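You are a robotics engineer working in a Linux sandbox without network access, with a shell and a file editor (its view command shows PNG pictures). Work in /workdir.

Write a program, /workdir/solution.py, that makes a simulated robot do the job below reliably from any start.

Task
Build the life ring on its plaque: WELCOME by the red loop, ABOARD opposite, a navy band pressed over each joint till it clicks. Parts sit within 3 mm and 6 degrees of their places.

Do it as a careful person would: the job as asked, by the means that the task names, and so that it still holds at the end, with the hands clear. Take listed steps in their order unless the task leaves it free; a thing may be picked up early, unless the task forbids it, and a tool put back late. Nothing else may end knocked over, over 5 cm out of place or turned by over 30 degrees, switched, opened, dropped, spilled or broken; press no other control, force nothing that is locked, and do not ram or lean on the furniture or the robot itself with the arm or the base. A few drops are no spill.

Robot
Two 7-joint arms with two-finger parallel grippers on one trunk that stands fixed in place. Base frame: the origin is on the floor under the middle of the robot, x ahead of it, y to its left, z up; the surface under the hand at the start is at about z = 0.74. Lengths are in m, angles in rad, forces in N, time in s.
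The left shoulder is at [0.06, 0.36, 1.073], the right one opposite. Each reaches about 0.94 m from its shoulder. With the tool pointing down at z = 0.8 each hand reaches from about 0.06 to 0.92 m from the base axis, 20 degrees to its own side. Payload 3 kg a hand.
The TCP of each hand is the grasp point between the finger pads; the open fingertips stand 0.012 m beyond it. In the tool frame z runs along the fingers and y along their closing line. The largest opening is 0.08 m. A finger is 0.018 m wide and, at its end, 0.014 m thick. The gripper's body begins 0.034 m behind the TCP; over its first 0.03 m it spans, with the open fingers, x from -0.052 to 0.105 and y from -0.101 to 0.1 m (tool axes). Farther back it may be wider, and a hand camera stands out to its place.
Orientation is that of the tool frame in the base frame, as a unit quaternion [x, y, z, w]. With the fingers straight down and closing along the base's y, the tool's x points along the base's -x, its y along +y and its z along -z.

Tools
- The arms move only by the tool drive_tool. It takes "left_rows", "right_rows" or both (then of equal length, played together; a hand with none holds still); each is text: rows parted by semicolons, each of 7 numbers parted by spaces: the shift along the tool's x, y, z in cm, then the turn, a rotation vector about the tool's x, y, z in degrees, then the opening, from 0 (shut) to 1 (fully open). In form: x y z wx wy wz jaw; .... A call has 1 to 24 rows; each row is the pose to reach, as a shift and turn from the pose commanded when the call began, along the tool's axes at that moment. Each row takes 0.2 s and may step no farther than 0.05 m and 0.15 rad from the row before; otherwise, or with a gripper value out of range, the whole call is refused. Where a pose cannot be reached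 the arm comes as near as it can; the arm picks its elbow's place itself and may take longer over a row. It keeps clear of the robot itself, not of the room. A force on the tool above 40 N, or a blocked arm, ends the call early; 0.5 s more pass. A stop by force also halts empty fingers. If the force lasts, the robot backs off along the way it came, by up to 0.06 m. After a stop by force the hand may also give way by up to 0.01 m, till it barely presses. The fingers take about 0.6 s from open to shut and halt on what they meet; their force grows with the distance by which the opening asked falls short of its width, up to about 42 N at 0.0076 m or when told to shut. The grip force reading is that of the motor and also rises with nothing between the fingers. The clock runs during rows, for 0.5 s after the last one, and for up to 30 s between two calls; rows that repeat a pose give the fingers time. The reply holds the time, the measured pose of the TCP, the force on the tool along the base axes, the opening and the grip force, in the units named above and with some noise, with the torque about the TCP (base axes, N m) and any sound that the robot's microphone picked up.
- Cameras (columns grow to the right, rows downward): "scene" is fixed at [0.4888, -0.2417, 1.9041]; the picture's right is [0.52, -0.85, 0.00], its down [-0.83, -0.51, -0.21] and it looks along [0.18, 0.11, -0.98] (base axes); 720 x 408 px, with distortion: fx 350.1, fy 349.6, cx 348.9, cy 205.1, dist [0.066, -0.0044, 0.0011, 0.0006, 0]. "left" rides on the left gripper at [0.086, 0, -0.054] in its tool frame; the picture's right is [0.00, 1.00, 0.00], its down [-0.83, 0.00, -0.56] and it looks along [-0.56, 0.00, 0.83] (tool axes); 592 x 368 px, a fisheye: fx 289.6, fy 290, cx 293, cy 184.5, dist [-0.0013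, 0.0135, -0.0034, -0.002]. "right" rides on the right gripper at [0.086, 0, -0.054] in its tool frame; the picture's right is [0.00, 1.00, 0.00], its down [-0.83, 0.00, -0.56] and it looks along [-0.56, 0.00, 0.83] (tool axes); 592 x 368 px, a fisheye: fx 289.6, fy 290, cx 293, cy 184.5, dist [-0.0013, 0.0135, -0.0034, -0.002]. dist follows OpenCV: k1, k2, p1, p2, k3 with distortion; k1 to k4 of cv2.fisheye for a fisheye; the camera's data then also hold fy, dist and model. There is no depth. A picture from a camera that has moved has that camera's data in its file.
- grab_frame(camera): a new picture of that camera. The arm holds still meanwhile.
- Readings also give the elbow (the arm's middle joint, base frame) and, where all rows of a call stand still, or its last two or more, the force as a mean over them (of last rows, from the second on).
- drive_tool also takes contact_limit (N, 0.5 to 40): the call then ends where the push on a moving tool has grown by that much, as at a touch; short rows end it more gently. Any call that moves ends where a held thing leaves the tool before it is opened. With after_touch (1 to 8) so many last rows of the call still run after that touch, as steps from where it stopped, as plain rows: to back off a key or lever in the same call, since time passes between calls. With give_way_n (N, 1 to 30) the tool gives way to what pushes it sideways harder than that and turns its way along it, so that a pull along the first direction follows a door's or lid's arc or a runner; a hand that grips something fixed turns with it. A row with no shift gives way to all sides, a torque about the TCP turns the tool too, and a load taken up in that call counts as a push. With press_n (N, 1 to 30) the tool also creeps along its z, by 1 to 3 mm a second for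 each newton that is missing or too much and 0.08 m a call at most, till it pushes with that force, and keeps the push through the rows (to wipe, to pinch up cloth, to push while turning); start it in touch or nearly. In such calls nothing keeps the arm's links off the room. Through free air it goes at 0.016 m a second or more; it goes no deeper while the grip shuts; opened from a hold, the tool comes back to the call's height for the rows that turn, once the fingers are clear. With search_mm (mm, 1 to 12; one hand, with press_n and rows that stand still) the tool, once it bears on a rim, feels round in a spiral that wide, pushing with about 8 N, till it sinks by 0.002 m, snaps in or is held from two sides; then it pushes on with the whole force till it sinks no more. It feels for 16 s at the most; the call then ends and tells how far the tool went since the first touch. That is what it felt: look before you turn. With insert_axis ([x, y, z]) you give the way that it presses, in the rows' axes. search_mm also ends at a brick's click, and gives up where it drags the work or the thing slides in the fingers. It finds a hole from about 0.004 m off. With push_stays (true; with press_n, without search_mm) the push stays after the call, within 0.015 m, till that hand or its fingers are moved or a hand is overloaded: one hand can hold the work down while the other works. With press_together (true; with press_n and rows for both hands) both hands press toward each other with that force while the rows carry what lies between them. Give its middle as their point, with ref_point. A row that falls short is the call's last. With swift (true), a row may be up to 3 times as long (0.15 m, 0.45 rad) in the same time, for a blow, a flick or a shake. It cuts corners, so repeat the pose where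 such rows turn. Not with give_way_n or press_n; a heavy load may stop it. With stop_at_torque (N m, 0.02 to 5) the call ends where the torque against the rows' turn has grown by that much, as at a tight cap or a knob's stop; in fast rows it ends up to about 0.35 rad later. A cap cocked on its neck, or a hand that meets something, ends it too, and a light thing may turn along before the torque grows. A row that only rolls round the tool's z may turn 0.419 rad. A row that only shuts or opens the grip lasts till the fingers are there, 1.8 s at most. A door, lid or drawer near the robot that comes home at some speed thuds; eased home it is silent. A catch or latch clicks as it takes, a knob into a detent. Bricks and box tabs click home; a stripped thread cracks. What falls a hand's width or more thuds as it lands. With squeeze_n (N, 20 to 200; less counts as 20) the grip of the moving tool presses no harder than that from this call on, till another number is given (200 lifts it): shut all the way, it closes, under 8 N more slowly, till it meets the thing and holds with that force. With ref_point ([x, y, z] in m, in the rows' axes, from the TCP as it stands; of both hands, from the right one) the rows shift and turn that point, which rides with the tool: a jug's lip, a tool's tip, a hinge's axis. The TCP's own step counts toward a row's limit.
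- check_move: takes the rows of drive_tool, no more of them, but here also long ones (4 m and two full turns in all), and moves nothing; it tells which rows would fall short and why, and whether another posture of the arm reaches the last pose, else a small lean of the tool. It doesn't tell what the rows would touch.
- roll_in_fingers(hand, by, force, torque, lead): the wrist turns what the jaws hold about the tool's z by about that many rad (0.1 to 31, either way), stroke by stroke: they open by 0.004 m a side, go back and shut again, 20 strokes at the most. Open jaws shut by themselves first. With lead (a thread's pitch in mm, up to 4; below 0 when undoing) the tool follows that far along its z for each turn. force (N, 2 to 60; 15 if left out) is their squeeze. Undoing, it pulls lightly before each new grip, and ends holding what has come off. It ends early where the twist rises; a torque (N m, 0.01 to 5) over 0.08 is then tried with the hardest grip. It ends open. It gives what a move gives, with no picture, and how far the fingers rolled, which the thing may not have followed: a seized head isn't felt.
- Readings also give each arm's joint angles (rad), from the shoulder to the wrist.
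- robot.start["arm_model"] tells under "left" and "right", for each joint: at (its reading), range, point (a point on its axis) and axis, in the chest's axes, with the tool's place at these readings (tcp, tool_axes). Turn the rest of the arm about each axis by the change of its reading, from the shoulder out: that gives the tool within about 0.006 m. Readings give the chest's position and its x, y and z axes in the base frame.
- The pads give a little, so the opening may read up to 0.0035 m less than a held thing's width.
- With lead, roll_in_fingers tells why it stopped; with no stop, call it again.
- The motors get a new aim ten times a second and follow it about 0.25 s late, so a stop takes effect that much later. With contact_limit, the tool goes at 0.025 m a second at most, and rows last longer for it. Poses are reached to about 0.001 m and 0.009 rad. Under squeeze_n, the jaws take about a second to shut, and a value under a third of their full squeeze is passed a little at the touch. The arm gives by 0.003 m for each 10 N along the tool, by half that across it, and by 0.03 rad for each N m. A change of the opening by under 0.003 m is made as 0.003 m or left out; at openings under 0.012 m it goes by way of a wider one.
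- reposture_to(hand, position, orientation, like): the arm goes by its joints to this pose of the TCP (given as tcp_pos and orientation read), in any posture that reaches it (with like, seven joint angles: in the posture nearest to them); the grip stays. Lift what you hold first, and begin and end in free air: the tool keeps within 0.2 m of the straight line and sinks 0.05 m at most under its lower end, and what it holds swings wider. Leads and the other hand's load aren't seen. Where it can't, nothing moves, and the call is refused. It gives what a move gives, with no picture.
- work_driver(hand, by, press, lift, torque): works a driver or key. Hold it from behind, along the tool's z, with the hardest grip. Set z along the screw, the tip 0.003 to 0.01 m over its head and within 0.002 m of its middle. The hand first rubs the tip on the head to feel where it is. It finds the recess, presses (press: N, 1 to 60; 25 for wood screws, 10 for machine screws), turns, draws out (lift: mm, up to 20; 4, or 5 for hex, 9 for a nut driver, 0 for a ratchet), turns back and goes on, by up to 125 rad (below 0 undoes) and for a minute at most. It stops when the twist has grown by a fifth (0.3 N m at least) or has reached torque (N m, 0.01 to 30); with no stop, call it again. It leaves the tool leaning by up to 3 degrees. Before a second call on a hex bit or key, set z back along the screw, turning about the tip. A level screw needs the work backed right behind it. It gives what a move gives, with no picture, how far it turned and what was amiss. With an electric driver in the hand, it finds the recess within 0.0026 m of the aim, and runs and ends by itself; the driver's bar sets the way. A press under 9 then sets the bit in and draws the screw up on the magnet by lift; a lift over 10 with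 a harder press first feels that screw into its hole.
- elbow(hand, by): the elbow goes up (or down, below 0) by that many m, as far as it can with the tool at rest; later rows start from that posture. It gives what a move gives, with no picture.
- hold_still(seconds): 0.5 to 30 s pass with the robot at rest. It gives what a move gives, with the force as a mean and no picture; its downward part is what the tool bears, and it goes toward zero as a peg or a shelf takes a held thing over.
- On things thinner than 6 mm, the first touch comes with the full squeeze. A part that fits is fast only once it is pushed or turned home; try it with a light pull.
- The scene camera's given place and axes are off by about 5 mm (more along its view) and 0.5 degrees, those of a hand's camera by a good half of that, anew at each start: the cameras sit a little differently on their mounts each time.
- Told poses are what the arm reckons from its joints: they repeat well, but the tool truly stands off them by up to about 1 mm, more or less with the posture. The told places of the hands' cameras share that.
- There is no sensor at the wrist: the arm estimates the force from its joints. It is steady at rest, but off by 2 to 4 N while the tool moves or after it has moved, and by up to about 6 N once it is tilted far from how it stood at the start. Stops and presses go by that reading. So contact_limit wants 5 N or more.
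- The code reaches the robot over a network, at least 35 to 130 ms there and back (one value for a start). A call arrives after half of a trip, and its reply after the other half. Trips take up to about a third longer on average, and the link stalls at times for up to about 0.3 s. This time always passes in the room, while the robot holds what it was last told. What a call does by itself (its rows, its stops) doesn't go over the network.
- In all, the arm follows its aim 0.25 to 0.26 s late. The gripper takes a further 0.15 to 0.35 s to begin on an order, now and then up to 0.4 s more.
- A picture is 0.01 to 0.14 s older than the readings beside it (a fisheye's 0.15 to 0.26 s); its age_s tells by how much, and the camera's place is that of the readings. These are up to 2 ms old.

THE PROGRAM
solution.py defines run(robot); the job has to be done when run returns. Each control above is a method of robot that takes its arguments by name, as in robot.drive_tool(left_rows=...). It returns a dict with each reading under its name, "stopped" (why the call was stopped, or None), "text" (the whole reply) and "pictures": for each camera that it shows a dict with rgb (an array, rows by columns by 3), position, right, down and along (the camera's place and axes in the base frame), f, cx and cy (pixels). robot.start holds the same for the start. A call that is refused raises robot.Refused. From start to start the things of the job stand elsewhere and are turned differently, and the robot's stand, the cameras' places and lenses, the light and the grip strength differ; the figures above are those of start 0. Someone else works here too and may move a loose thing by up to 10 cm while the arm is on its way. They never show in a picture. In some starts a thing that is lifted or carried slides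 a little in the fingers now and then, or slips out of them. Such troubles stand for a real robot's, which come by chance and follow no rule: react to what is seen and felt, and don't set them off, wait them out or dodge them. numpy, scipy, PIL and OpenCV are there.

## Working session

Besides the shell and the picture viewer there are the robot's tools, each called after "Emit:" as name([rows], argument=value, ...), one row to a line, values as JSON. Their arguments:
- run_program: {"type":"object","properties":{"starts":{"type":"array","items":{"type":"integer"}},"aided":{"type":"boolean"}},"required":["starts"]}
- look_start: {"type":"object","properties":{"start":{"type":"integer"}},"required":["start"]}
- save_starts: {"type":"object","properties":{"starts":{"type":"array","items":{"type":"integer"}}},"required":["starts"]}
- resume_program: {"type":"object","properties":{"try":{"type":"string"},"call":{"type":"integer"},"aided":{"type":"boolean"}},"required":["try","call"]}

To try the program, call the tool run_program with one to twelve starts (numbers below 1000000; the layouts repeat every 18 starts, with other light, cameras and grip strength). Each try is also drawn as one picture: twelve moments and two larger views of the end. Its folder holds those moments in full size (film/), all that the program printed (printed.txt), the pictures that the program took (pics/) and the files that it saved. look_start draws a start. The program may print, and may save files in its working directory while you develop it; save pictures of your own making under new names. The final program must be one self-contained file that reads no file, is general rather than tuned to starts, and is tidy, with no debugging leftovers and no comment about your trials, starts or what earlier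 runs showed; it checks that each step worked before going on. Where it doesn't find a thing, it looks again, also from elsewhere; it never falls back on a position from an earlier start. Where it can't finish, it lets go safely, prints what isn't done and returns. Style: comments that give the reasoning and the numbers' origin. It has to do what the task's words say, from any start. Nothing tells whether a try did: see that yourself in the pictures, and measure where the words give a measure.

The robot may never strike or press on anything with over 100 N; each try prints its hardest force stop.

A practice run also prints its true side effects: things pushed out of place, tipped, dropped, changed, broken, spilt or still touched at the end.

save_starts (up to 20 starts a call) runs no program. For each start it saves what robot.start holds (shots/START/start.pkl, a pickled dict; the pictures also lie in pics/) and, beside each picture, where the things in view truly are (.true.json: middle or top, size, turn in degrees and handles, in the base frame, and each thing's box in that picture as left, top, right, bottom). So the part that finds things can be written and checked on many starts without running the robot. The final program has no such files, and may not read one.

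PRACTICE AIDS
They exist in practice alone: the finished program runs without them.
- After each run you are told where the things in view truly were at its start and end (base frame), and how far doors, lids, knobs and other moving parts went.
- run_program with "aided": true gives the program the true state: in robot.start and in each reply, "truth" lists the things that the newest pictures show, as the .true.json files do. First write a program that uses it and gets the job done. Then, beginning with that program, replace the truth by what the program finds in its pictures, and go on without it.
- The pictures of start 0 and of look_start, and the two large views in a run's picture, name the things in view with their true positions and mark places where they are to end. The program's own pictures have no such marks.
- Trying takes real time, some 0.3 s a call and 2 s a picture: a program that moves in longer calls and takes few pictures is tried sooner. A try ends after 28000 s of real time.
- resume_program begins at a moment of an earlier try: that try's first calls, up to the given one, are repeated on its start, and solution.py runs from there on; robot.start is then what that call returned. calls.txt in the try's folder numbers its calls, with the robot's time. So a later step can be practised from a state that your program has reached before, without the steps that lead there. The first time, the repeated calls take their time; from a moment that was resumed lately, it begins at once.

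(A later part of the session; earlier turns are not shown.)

View /workdir/tmp/a.png

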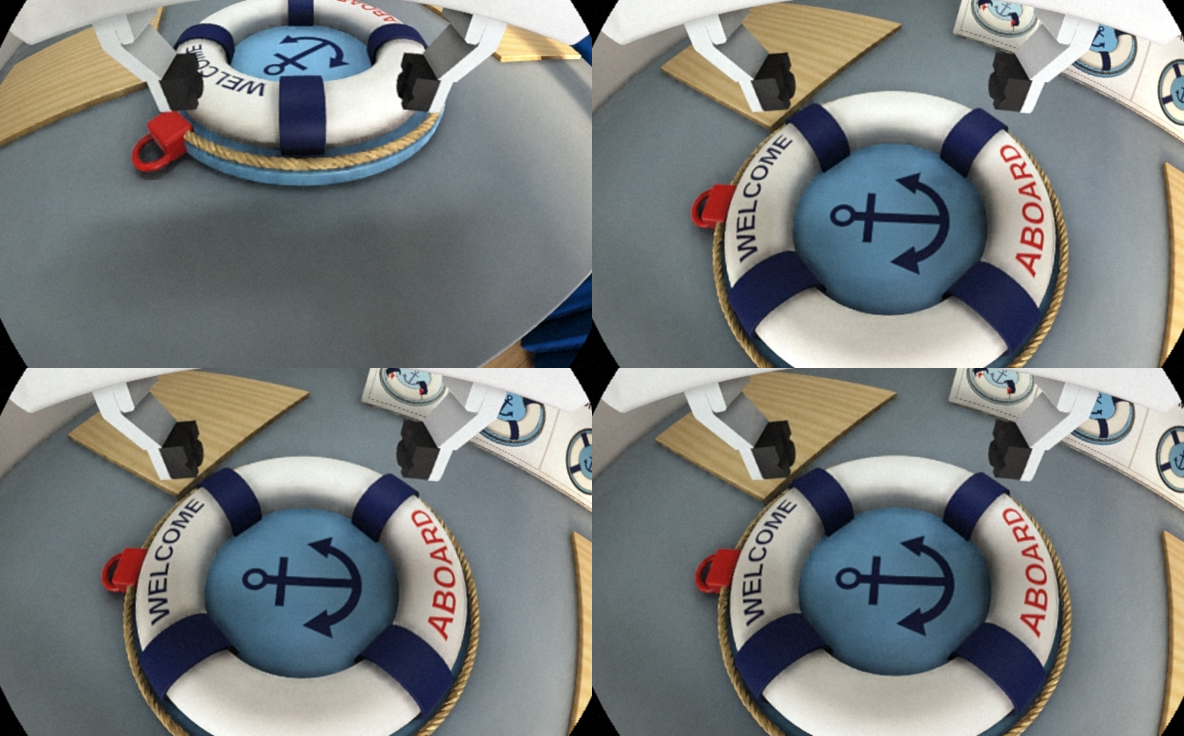

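```bash
cd /workdir && ls dev tmp && wc -l dev/p*.py
```

```text
dev:
arm0.py
arm1.py
base0.py
build.sh
drop.py
ed.py
env.py
ex1.py
ex2.py
ex3.py
logs.py
meas.py
meas2.py
p0_doc.py
p1_geom.py
p2_shapes.py
p3_vision.py
p4_find.py
p5_arm.py
p6_plan.py
p7_job.py
rec.py
resume.py

tmp:
a.png
acc.py
acc2.py
b.png
c.png
calls.py
dry.py
e.py
exp_tail.py
exp_twist.py
grid.py
m0.png
m1.png
m2.png
meas.pkl
meas2.pkl
mont.py
o1
o2
par.sh
t1.py
t2.py
t3.py
t4.py
t5.py
t6.py
t7.py
t7b.py
t8.py
t9.py
tr.sh
u1.py
u2.py
u3.py
u4.py
u5.py
u6.py
u7.py
u8.py
v1.py
v2.py
v3.py
   15 dev/p0_doc.py
   86 dev/p1_geom.py
  185 dev/p2_shapes.py
  208 dev/p3_vision.py
  243 dev/p4_find.py
  189 dev/p5_arm.py
  421 dev/p6_plan.py
  517 dev/p7_job.py
 1864 total
```

```bash
cd /workdir && cat dev/p0_doc.py dev/p7_job.py
```

```text
"""Builds the life ring on its plaque.

The steps follow the leaflet: WELCOME by the red loop, ABOARD opposite, the two plain
quarters, then a navy band pressed over each joint till it clicks.

The pegs leave under 1 mm of play, far less than the cameras are off on their mounts. So
the hand cameras are first calibrated on the plaque's anchor, and a held part is measured
against the plaque in one picture just before it goes down. A plaque that stands too far
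away is slid nearer, and back at the end. A part that cannot be taken with a grasp fit for
mounting is first set down in front of the robot.

Every step is checked by sight, opening, force or sound. One that fails raises a Setback:
the hands are freed, the table is surveyed anew, and the job goes on from what is found.
"""

# --------------------------------------------------------------------------------------
# The job
# --------------------------------------------------------------------------------------

TOUCH = 7           # N; the force estimate wanders by up to 4 N in motion
SEATING_FORCE = 10  # N; a quarter slides onto its pegs freely
CLICK_FORCE = 30    # N; push fits want up to 24 N, and the estimate may be 6 N off
TOLERANCE = 3 * MM, 6 * DEG
MAX_SETBACKS = 10   # over any one part

# A picture that shows nothing useful can also make a fit's arithmetic fail.
TROUBLES = Setback, ValueError, IndexError, cv2.error


class Job:
    def __init__(self, robot):
        readings = dict(robot.start)
        self.arms = [Arm(robot, side, readings) for side in ("left", "right")]
        self.room = Room(self.arms)
        self.home = None        # where the plaque stood before the robot first slid it
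        self.surveys = 0

    # ---- moving ----

    def travel(self, arm, goal, joints=None):
        if joints is None:
            joints = self.room.postures(arm, [[goal]])[0]
        for pose, posture in self.room.route(arm, goal, joints):
            if not arm.swing_to(pose, posture):
                raise Setback(f"the {arm.side} arm was stopped on its way")

    def park(self, arm):
        """Back and high, out of the other arm's way; from there the camera sees its half."""
        goal = tool_at((0.42, 0.33 * arm.model.outward, 1.03))
        if gap(arm.pose, goal)[0] > 0.01:
            self.travel(arm, goal)

    def make_way_for(self, arm):
        for other in self.arms:
            if other is not arm:
                self.park(other)

    @staticmethod
    def feel_to(arm, goal):
        """Slides until something is touched; tells whether the goal was reached. A first
        stop can come from the force estimate alone, so it is tried once more from there."""
        for _ in range(2):
            if arm.slide(goal, contact_limit=TOUCH) or gap(arm.pose, goal)[0] < 1.5 * MM:
                return True
        return False

    # ---- looking ----

    def look_at(self, arm, place, yaw=0.0, pitch=0.0, distance=0.11):
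        """A picture with that place in its middle, from as near that as the arm can come."""
        self.make_way_for(arm)
        away = unit((place - arm.model.shoulder) * (1, 1, 0))
        aim = tool_at(place, np.arctan2(away[1], away[0]) + yaw * arm.model.outward)
        poses = [shift(*back * (0.4 * UP - away)) @ aim @ turn(y=pitch) @ shift(z=-distance)
                 for back in np.arange(0, 0.25, 0.03)]
        gaps = self.room.clearance(poses, arm.width, self.room.cloud())
        for pose, joints, room in zip(poses, self.room.postures(arm, [[p] for p in poses]), gaps):
            if np.isfinite(joints[0]) and room > 0.025:
                self.travel(arm, pose, joints)
                arm.wait()
                return [arm.look()]
        return []

    def overlook(self):
        """Pictures of the whole table from the height at which the hands start. Each survey
        stands and turns a little differently, so that a finger never hides the same spot."""
        back, twist = 0.04 * (self.surveys % 3), 0.25 * (0, 1, -1, 2)[self.surveys % 4]
        self.surveys += 1
        views = []
        for arm in sorted(self.arms, key=lambda arm: -arm.pose[0, 3]):
            self.make_way_for(arm)
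            side = arm.model.outward
            for x, y, yaw in ((0.60, 0.10, -0.3), (0.70, 0.24, 0.9), (0.70, 0.34, -0.4)):
                self.travel(arm, tool_at((x - back, y * side, 1.0), (yaw + twist) * side))
                arm.wait()
                views.append(arm.look())
            self.park(arm)
            arm.wait()
            views.append(arm.look())
        return views

    def calibrate(self, arm):
        """Corrects the camera's mount: the plaque has to be in one place from all sides.
        Turns about the tool show the error across it, pitches the error along it."""
        plaque = self.room.plaque
        views = [view for yaw, pitch in ((1.3, 0), (0, 0.45), (-1.3, -0.25), (-2.8, 0))
                 for view in self.look_at(arm, plaque.place, yaw, pitch)]
        plaque, score = fit(plaque, views, self.room.seated, FLAT, (14, 12, 9, 6, 4, 3, 2), True)
        if score < FOUND:
            arm.mount = np.eye(4)
            raise Setback("the plaque is not where it was seen")
        arm.calibrated = True
        self.room.plaque, self.room.table = plaque, plaque.place[2] - PLAQUE_THICKNESS
        return views

    def survey(self):
        room, views = self.room, self.overlook()
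        room.wall, room.leaflet = find_wall(views, room.table), find_leaflet(views, room.table)
        room.near_corner = find_table_edges(views, room.table)
        room.boards, room.loose = find_boards(views, room.table), []
        plaque, score = find_plaque(views, room.table, room.filled)
        if score < FOUND:
            raise Setback("the plaque was not found")
        room.plaque = plaque
        for arm in self.arms:
            if not arm.calibrated:
                views += self.calibrate(arm)
        for shape, find in ((QUARTER, find_quarters), (BAND, find_bands)):
            wanted = [slot.name for slot in room.open_slots if slot.shape is shape]
            parts, total = self.find_parts(shape, find, views), len(room.loose) + len(wanted)
            while len(room.loose) < total and (part := next(parts, None)):
                listed = sum(other.name == part.name for other in room.loose)
                if part.name == UPTURNED or listed < wanted.count(part.name):
                    room.loose.append(part)

    def find_parts(self, shape, find, views):
        """Yields loose parts of one shape, the clearest first. Those that have fallen into a
        slot or onto something come later, and what is doubtful gets a closer look last."""
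        room, doubtful = self.room, []

        def search(height, around=np.inf):
            area = room.on_table(GRID, -0.03) & (norm(GRID - room.plaque.place[:2], axis=2) < around)
            return find(views, room.table + height, area, room.parts())

        def searches():
            yield search(0)
            near = nearest_views(views, room.plaque.place)
            yield [self.sight_seat(slot, near) for slot in room.open_slots if slot.shape is shape]
            # On the pegs, on the ring, against the rim; then on another loose part.
            yield from (search(height, 0.2) for height in (0.02, 0.04, 0))
            yield search(0.025)

        def is_new(part):
            return not any(map(part.overlaps, room.parts()))

        def ranked(fits):
            return (result for result in sorted(fits, key=lambda result: -result[1])
                    if result[1] > FAINT and is_new(result[0]))

        def named(part, pictures):
            return Thing(read_quarter(part, pictures), shape, part.pose) if shape is QUARTER else part

        for fits in searches():
            doubtful += [result for result in fits if result[1] <= SURE]
            yield from (named(part, views) for part, score in ranked(fits) if score > SURE)
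        for part, _ in itertools.islice(ranked(doubtful), 5):
            arm = min(self.arms, key=lambda arm: norm(arm.model.shoulder - part.place))
            close = self.look_at(arm, part.place) + self.look_at(arm, part.place, -1.4) or views
            level = part.at(frame(part.place, (0, 0, yaw_of(part.pose))))
            guesses = [part, level, part.at(part.pose @ UPSIDE_DOWN)]
            part, score = refit(guesses, close, room.parts(), [LOOSE])
            if score > FOUND and is_new(part):
                yield named(part, close)

    def sight(self, thing, views, hiding=()):
        """Measures a thing anew near where it was."""
        if not views:
            raise Setback(f"no camera can come near the {thing.name}")
        others = [*self.room.parts(but=thing), *hiding]
        measured, score = refit([thing], views, others, [FLAT if thing.shape is PLAQUE else LOOSE])
        if score < FOUND:
            raise Setback(f"the {thing.name} is not where it was seen")
        thing.pose = measured.pose

    def sight_load(self, arm, view):
        """Measures how the part sits in the fingers, and returns it in the base frame.
        It may have slid along its own arc, or swung about the line between the pads."""
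        load, pinch = arm.load, shift(z=PINCH_DEPTH)
        if not arm.holding:
            raise Setback(f"the {load.name} has left the fingers")
        guesses = [load.at(arm.pose @ pinch @ turn(y=swung * DEG) @ inv(pinch) @ load.pose
                           @ on_arc(slid))
                   for swung in (0, -20, 20) for slid in (0, -7, 7)]
        others = self.room.seated if load.shape is BAND else ()
        held, score = refit(guesses, [view], others, [HELD, LOOSE])
        if score < FOUND:
            raise Setback(f"the {held.name} has shifted in the fingers")
        arm.load = held.at(inv(arm.pose) @ held.pose)
        return held

    def sight_seat(self, slot, views):
        """The part in that slot as these pictures show it, and its score."""
        seat = self.room.seats(slot)[0]
        others = [part for part in self.room.parts() if gap(part.pose, seat)[0] > 0.01]
        return fit(Thing(slot.name, slot.shape, seat), views, others, SEATED, (7, 5, 3, 2))

    def check_seats(self, slots, views):
        """Measures these parts against the plaque, and reopens the slot of any that is gone
        (the bare place scores up to 0.4) or out of tolerance."""
        room = self.room
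        self.sight(room.plaque, views)
        for slot in slots:
            part, score = self.sight_seat(slot, views)
            astray = np.any(np.greater(gap(part.pose, room.seats(slot)[0]), TOLERANCE))
            if score < 0.5 or (astray and score > FOUND):
                room.filled.remove(slot)
                raise Setback(f"the {slot.name} does not sit in its place")

    def inspect(self):
        """Checks all that has been fitted, from three sides."""
        place = self.room.plaque.place
        arm = min(self.arms, key=lambda arm: norm(arm.pose[:3, 3] - place))
        arm.set_jaw(FULL_OPENING)
        views = [view for yaw in (1.2, -0.5, -2.2) for view in self.look_at(arm, place, yaw, 0, 0.15)]
        self.check_seats(list(self.room.filled), views)

    # ---- handling ----

    def take_hold(self, arm, thing, grasp, then=LIFT):
        """Measures the thing from above and again from close by, then shuts the jaws on it.
        Returns False if those closer looks call for another grasp."""
        room = self.room

        def posture():
            ways = room.workable(arm, thing.pose, [grasp], room.cloud(), then, MARGIN / 3)
            return next(ways, (None, None))[1]

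        room.tried.append(thing.pose @ grasp.pose)
        self.make_way_for(arm)
        arm.set_jaw(grasp.opening)
        self.travel(arm, thing.pose @ grasp.pose @ shift(z=-HOVER), posture())
        arm.wait()
        views = [arm.look()]
        self.sight(thing, views)
        if thing.shape is QUARTER and read_quarter(thing, views) != thing.name:
            raise Setback(f"from close by, this is not the {thing.name}")
        if posture() is None:
            return False
        arrived = self.feel_to(arm, thing.pose @ grasp.pose @ shift(z=-HOVER / 2))
        self.sight(thing, [arm.look()])
        if not (arrived and self.feel_to(arm, thing.pose @ grasp.pose)):
            raise Setback(f"the hand met something on its way to the {thing.name}")
        arm.set_jaw(0)
        if not arm.holding:
            raise Setback(f"the fingers missed the {thing.name}")
        return True

    def lift(self, arm):
        lowest = apply(arm.pose, arm.load.cloud)[:, 2].min()
        arm.rise(max(self.room.plaque.place[2] + CARRY - lowest, 0.03))
        self.sight_load(arm, arm.look())

    @staticmethod
    def let_go(arm):
        arm.set_jaw(min(arm.width + 0.014, FULL_OPENING))
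        arm.load = None
        arm.slide(arm.pose @ shift(z=-HOVER))

    def turn_over(self, giver):
        """Passes a quarter held from below to the other hand, which takes it from its top."""
        taker = next(arm for arm in self.arms if arm is not giver)
        pose, grasp, giver_joints, taker_joints = self.room.meeting(giver, taker)
        part, giving = giver.load.at(pose), pose @ inv(giver.load.pose)
        apart = {taker: pose @ grasp.pose @ shift(z=-APART), giver: giving @ shift(z=-APART)}
        self.travel(giver, apart[giver], giver_joints)
        self.travel(taker, apart[taker], taker_joints)
        try:
            taker.set_jaw(grasp.opening)
            taker.slide(pose @ grasp.pose @ shift(z=-HOVER))
            giver.slide(giving)
            views = [taker.look()]
            self.sight(part, views)
            if self.feel_to(taker, part.pose @ grasp.pose):
                taker.set_jaw(0)
            if not taker.holding:
                raise Setback("the quarter did not change hands")
            taker.load = Thing(read_quarter(part, views), QUARTER, inv(grasp.shut))
            self.let_go(giver)
        finally:
            for arm, tool in apart.items():
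                arm.slide(tool)
        self.sight_load(taker, taker.look())
        self.set_down(taker, [slot for slot in self.room.open_slots if slot.name == taker.load.name])

    def set_down(self, arm, slots=()):
        self.make_way_for(arm)
        tool, joints, part = self.room.resting_place(arm, slots)
        self.travel(arm, shift(z=CARRY) @ tool, joints)
        arm.slide(tool, contact_limit=TOUCH)
        self.let_go(arm)
        self.room.loose.append(part)

    def nudge(self, arm, thing, touch, joints, push):
        """Comes down beside a thing and pushes it along; returns how far the hand went."""
        self.room.tried.append(thing.pose @ touch.pose)
        self.make_way_for(arm)
        arm.set_jaw(touch.opening)
        self.travel(arm, thing.pose @ touch.pose @ shift(z=-HOVER), joints)
        arm.wait()
        self.sight(thing, [arm.look()])
        if not self.feel_to(arm, thing.pose @ touch.pose):
            raise Setback(f"the hand met something on its way to the {thing.name}")
        start = arm.pose
        arm.slide(push @ start, contact_limit=2 * TOUCH)      # the plaque slides at about 4 N
        step = (arm.pose - start)[:3, 3]
        arm.slide(shift(*-RUN_UP * unit(step)) @ arm.pose @ shift(z=-HOVER))
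        return step

    def slide_plaque(self, goal):
        """Slides the plaque toward a pose; returns False if it offers no hold for that.
        Round pegs roll between the pads by up to a degree a centimetre and would drop out
        after 0.1 m, so one hold serves for 0.06 m at most."""
        plaque = self.room.plaque
        goal = between(plaque.pose, goal, int(gap(plaque.pose, goal)[0] / 0.061) + 2)[1]
        if not (hold := self.room.plaque_hold(goal)):
            return False
        (arm, grasp), move = hold, goal @ inv(plaque.pose)
        if self.take_hold(arm, plaque, grasp, move):
            self.home = plaque.pose if self.home is None else self.home
            in_hand = inv(arm.pose) @ plaque.pose
            arm.slide(move @ arm.pose, speed=0.04)
            plaque.pose = frame((arm.pose @ in_hand)[:3, 3], rotvec_of(goal))
            self.let_go(arm)
            self.sight(plaque, [arm.look()])
        return True

    def sight_over_plaque(self, arm):
        """Part and plaque are measured in one picture, so the errors of camera and arm cancel."""
        view = arm.look()
        self.sight(self.room.plaque, [view], [self.sight_load(arm, view)])

    def lower_into(self, arm, slot, number):
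        """Brings the held part down to its seat; the pegs allow 0.8 mm."""
        room = self.room

        def over_seat(height):
            return room.seats(slot)[number] @ shift(z=height) @ inv(arm.load.pose)

        def posture():
            way = [over_seat(CARRY), over_seat(0), over_seat(0) @ shift(z=-HOVER)]
            joints = room.postures(arm, [way])[0]
            gaps = room.clearance(way, arm.width, room.cloud(plaque=False))
            if np.isnan(joints[0]) or gaps.min() < MM:
                raise Setback(f"the {slot.name} cannot be fitted as it sits in the fingers")
            return joints

        self.travel(arm, over_seat(CARRY), posture())
        arm.wait()
        self.sight_over_plaque(arm)
        posture()
        arm.slide(over_seat(0.035))        # lined up while still over its neighbours
        for attempt in range(4):
            arm.slide(over_seat(PEG_HEIGHT + 5 * MM), contact_limit=TOUCH)
            self.sight_over_plaque(arm)
            posture()
            arm.slide(over_seat(PEG_HEIGHT + 3 * MM), contact_limit=TOUCH)
            if not arm.slide(over_seat(0), contact_limit=TOUCH) and attempt >= 2 and arm.holding:
                arm.push(SEATING_FORCE, search_mm=3)        # sight alone has failed twice
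            # On top of the pegs it stops 12 mm short; with a finger on the loop's block, up to 6.
            if arm.clicked or (arm.holding and (arm.pose - over_seat(0))[2, 3] < 6.5 * MM):
                return
        raise Setback(f"the {slot.name} does not go down into its place")

    def press_with_fingertips(self, arm, slot):
        """For a band that slid up between the pads: shut fingers push on its crown."""
        seat = self.room.seats(slot)[0]
        arm.set_jaw(0)
        arm.slide(tool_at(seat[:3, 3] + 0.06 * UP, yaw_of(arm.pose)))
        arm.rise(-0.018, contact_limit=TOUCH)        # tips 12 mm long, crown 32 mm high
        arm.push(CLICK_FORCE)
        arm.rise(0.045)
        arm.set_jaw(FULL_OPENING)

    def press_home(self, arm, slot):
        arm.push(CLICK_FORCE if slot.shape is BAND else SEATING_FORCE)
        self.let_go(arm)
        if slot.shape is BAND and not arm.clicked:
            self.press_with_fingertips(arm, slot)

    def count_as_fitted(self, arm, slot):
        self.room.filled.append(slot)
        self.check_seats([slot], [arm.look()])
        self.room.tried = []

    def fit_part(self, arm, slot, number):
        self.lower_into(arm, slot, number)
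        self.press_home(arm, slot)
        if slot.shape is BAND and not arm.clicked:
            raise Setback("the band did not click")
        self.count_as_fitted(arm, slot)

    def fit_in_place(self, arm, slot, number):
        """For a part that has fallen into its slot. A band may have clicked as the fingers shut
        over it, and would bring the ring along if lifted. So it is only lined up and pressed;
        if it then stays silent, it was fast already."""
        self.sight_over_plaque(arm)
        arm.slide(self.room.seats(slot)[number] @ inv(arm.load.pose), contact_limit=TOUCH)
        self.press_home(arm, slot)
        self.count_as_fitted(arm, slot)

    def next_part(self):
        """Takes a part that is due and fits it; or, where no one grasp serves for both, sets it
        down in front of the robot for the next round. What has fallen on the plaque goes first."""
        room, due = self.room, self.room.open_slots[0].name
        fallen = [part for part in room.loose if part.name == UPTURNED
                  or norm((part.cloud - room.plaque.place)[:, :2], axis=1).min() < PLAQUE_RADIUS]
        parts = fallen or [part for part in room.loose if part.name == due]
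        if not parts:
            raise Setback(f"no loose {due} was found")
        goal = room.plaque.pose if fallen else room.handy_plaque_pose()
        if goal is not room.plaque.pose and self.slide_plaque(goal):
            return
        slots = [slot for slot in room.open_slots if slot.name == due]
        pairs = sorted(itertools.product(self.arms, parts),
                       key=lambda pair: norm(pair[1].place - pair[0].model.shoulder))
        plans = itertools.chain(
            ((arm, part, room.direct_grasp(arm, part, slots)) for arm, part in pairs if part.name == due),
            ((arm, part, room.fetching_grasp(arm, part)) for arm, part in pairs))
        arm, part, grasp = next((plan for plan in plans if plan[2]), (None,) * 3)
        if not grasp:
            for arm, part in pairs:
                if way := room.way_out(arm, part):
                    self.nudge(arm, part, *way)
                    raise Setback(f"the {part.name} had to be pushed clear")
            raise Setback(f"the {parts[0].name} lies where no hand can take it")
        if self.take_hold(arm, part, grasp):
            room.loose.remove(part)
            arm.load, arm.clicked = part.at(inv(grasp.shut)), False
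            slots = slots if part.name == due else []
            if seat := room.seat_under(part, slots):
                self.fit_in_place(arm, *seat)
                return
            self.lift(arm)
            if part.name == UPTURNED:
                self.turn_over(arm)
            elif grasp.true and (seat := room.seat_for(arm, part, slots, grasp)):
                self.fit_part(arm, *seat)
            else:
                self.set_down(arm, slots)

    # ---- the whole ----

    def fit_all(self, shape):
        for _ in range(30):      # a few slides of the plaque; four parts, each taken up a few times
            if all(slot.shape is not shape for slot in self.room.open_slots):
                return
            self.next_part()
        raise Setback("the parts keep being set down without being fitted")

    def put_plaque_back(self):
        """To where it stood, or as near there as it can come without touching anything."""
        room = self.room
        for _ in range(0 if self.home is None else 3):
            plaque = room.plaque
            steps = np.linspace((self.home[:3, 3] - plaque.place) * (1, 1, 0), 0, 12)
            step = next((step for step in steps if room.plaque_can_slide(shift(*step) @ plaque.pose)), 0)
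            if norm(step) < 0.015:
                return
            arms = sorted(self.arms, key=lambda arm: norm(arm.pose[:3, 3] - plaque.place))
            for arm in arms:
                if way := room.rim_push(arm, step):
                    step = self.nudge(arm, plaque, *way)
                    plaque.pose = shift(*step - RUN_UP * unit(step)) @ plaque.pose
                    self.sight(plaque, self.look_at(arm, plaque.place))
                    break

    def build(self):
        """Does what is still to do, from whatever state things are in."""
        room = self.room
        self.free_hands()
        self.survey()
        self.fit_all(QUARTER)
        if len(room.filled) == 4:      # the bands lock the quarters, so these are checked first
            self.inspect()
        self.fit_all(BAND)
        self.put_plaque_back()
        self.inspect()

    def free_hands(self):
        """A held part is set down in a free place or, failing that, right where it is."""
        carrying = self.room.table + 0.085
        for arm in self.arms:
            with contextlib.suppress(*TROUBLES):
                if arm.load and arm.holding:
                    arm.rise(max(carrying - arm.pose[2, 3], 0))
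                    self.set_down(arm)
            if arm.load and arm.holding:
                arm.rise(self.room.table - arm.pose[2, 3], contact_limit=TOUCH)
            if arm.holding or arm.pose[2, 3] < carrying:
                self.let_go(arm)
            arm.load = None
            arm.set_jaw(FULL_OPENING)

    def stand_clear(self):
        with contextlib.suppress(*TROUBLES):
            self.free_hands()
        for arm in sorted(self.arms, key=lambda arm: arm.pose[2, 3]):
            with contextlib.suppress(*TROUBLES):
                self.park(arm)


def run(robot):
    job, trouble = Job(robot), None
    setbacks = collections.Counter()      # by how many parts had been fitted
    while max(setbacks.values(), default=0) < MAX_SETBACKS:
        try:
            job.build()
            trouble = None
            break
        except TROUBLES as setback:
            trouble = str(setback)
            setbacks[len(job.room.filled)] += 1
            print(f"Looking again: {trouble}.")
    job.stand_clear()
    if trouble is None:
        print("The life ring is built, and all its parts were seen in their places.")
    else:
        missing = [f"{slot.name} at {slot.degrees} degrees" for slot in job.room.open_slots]
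        print(f"Not done: {', '.join(missing) or 'putting the plaque back and the last check'}"
              f" ({trouble}).")
```

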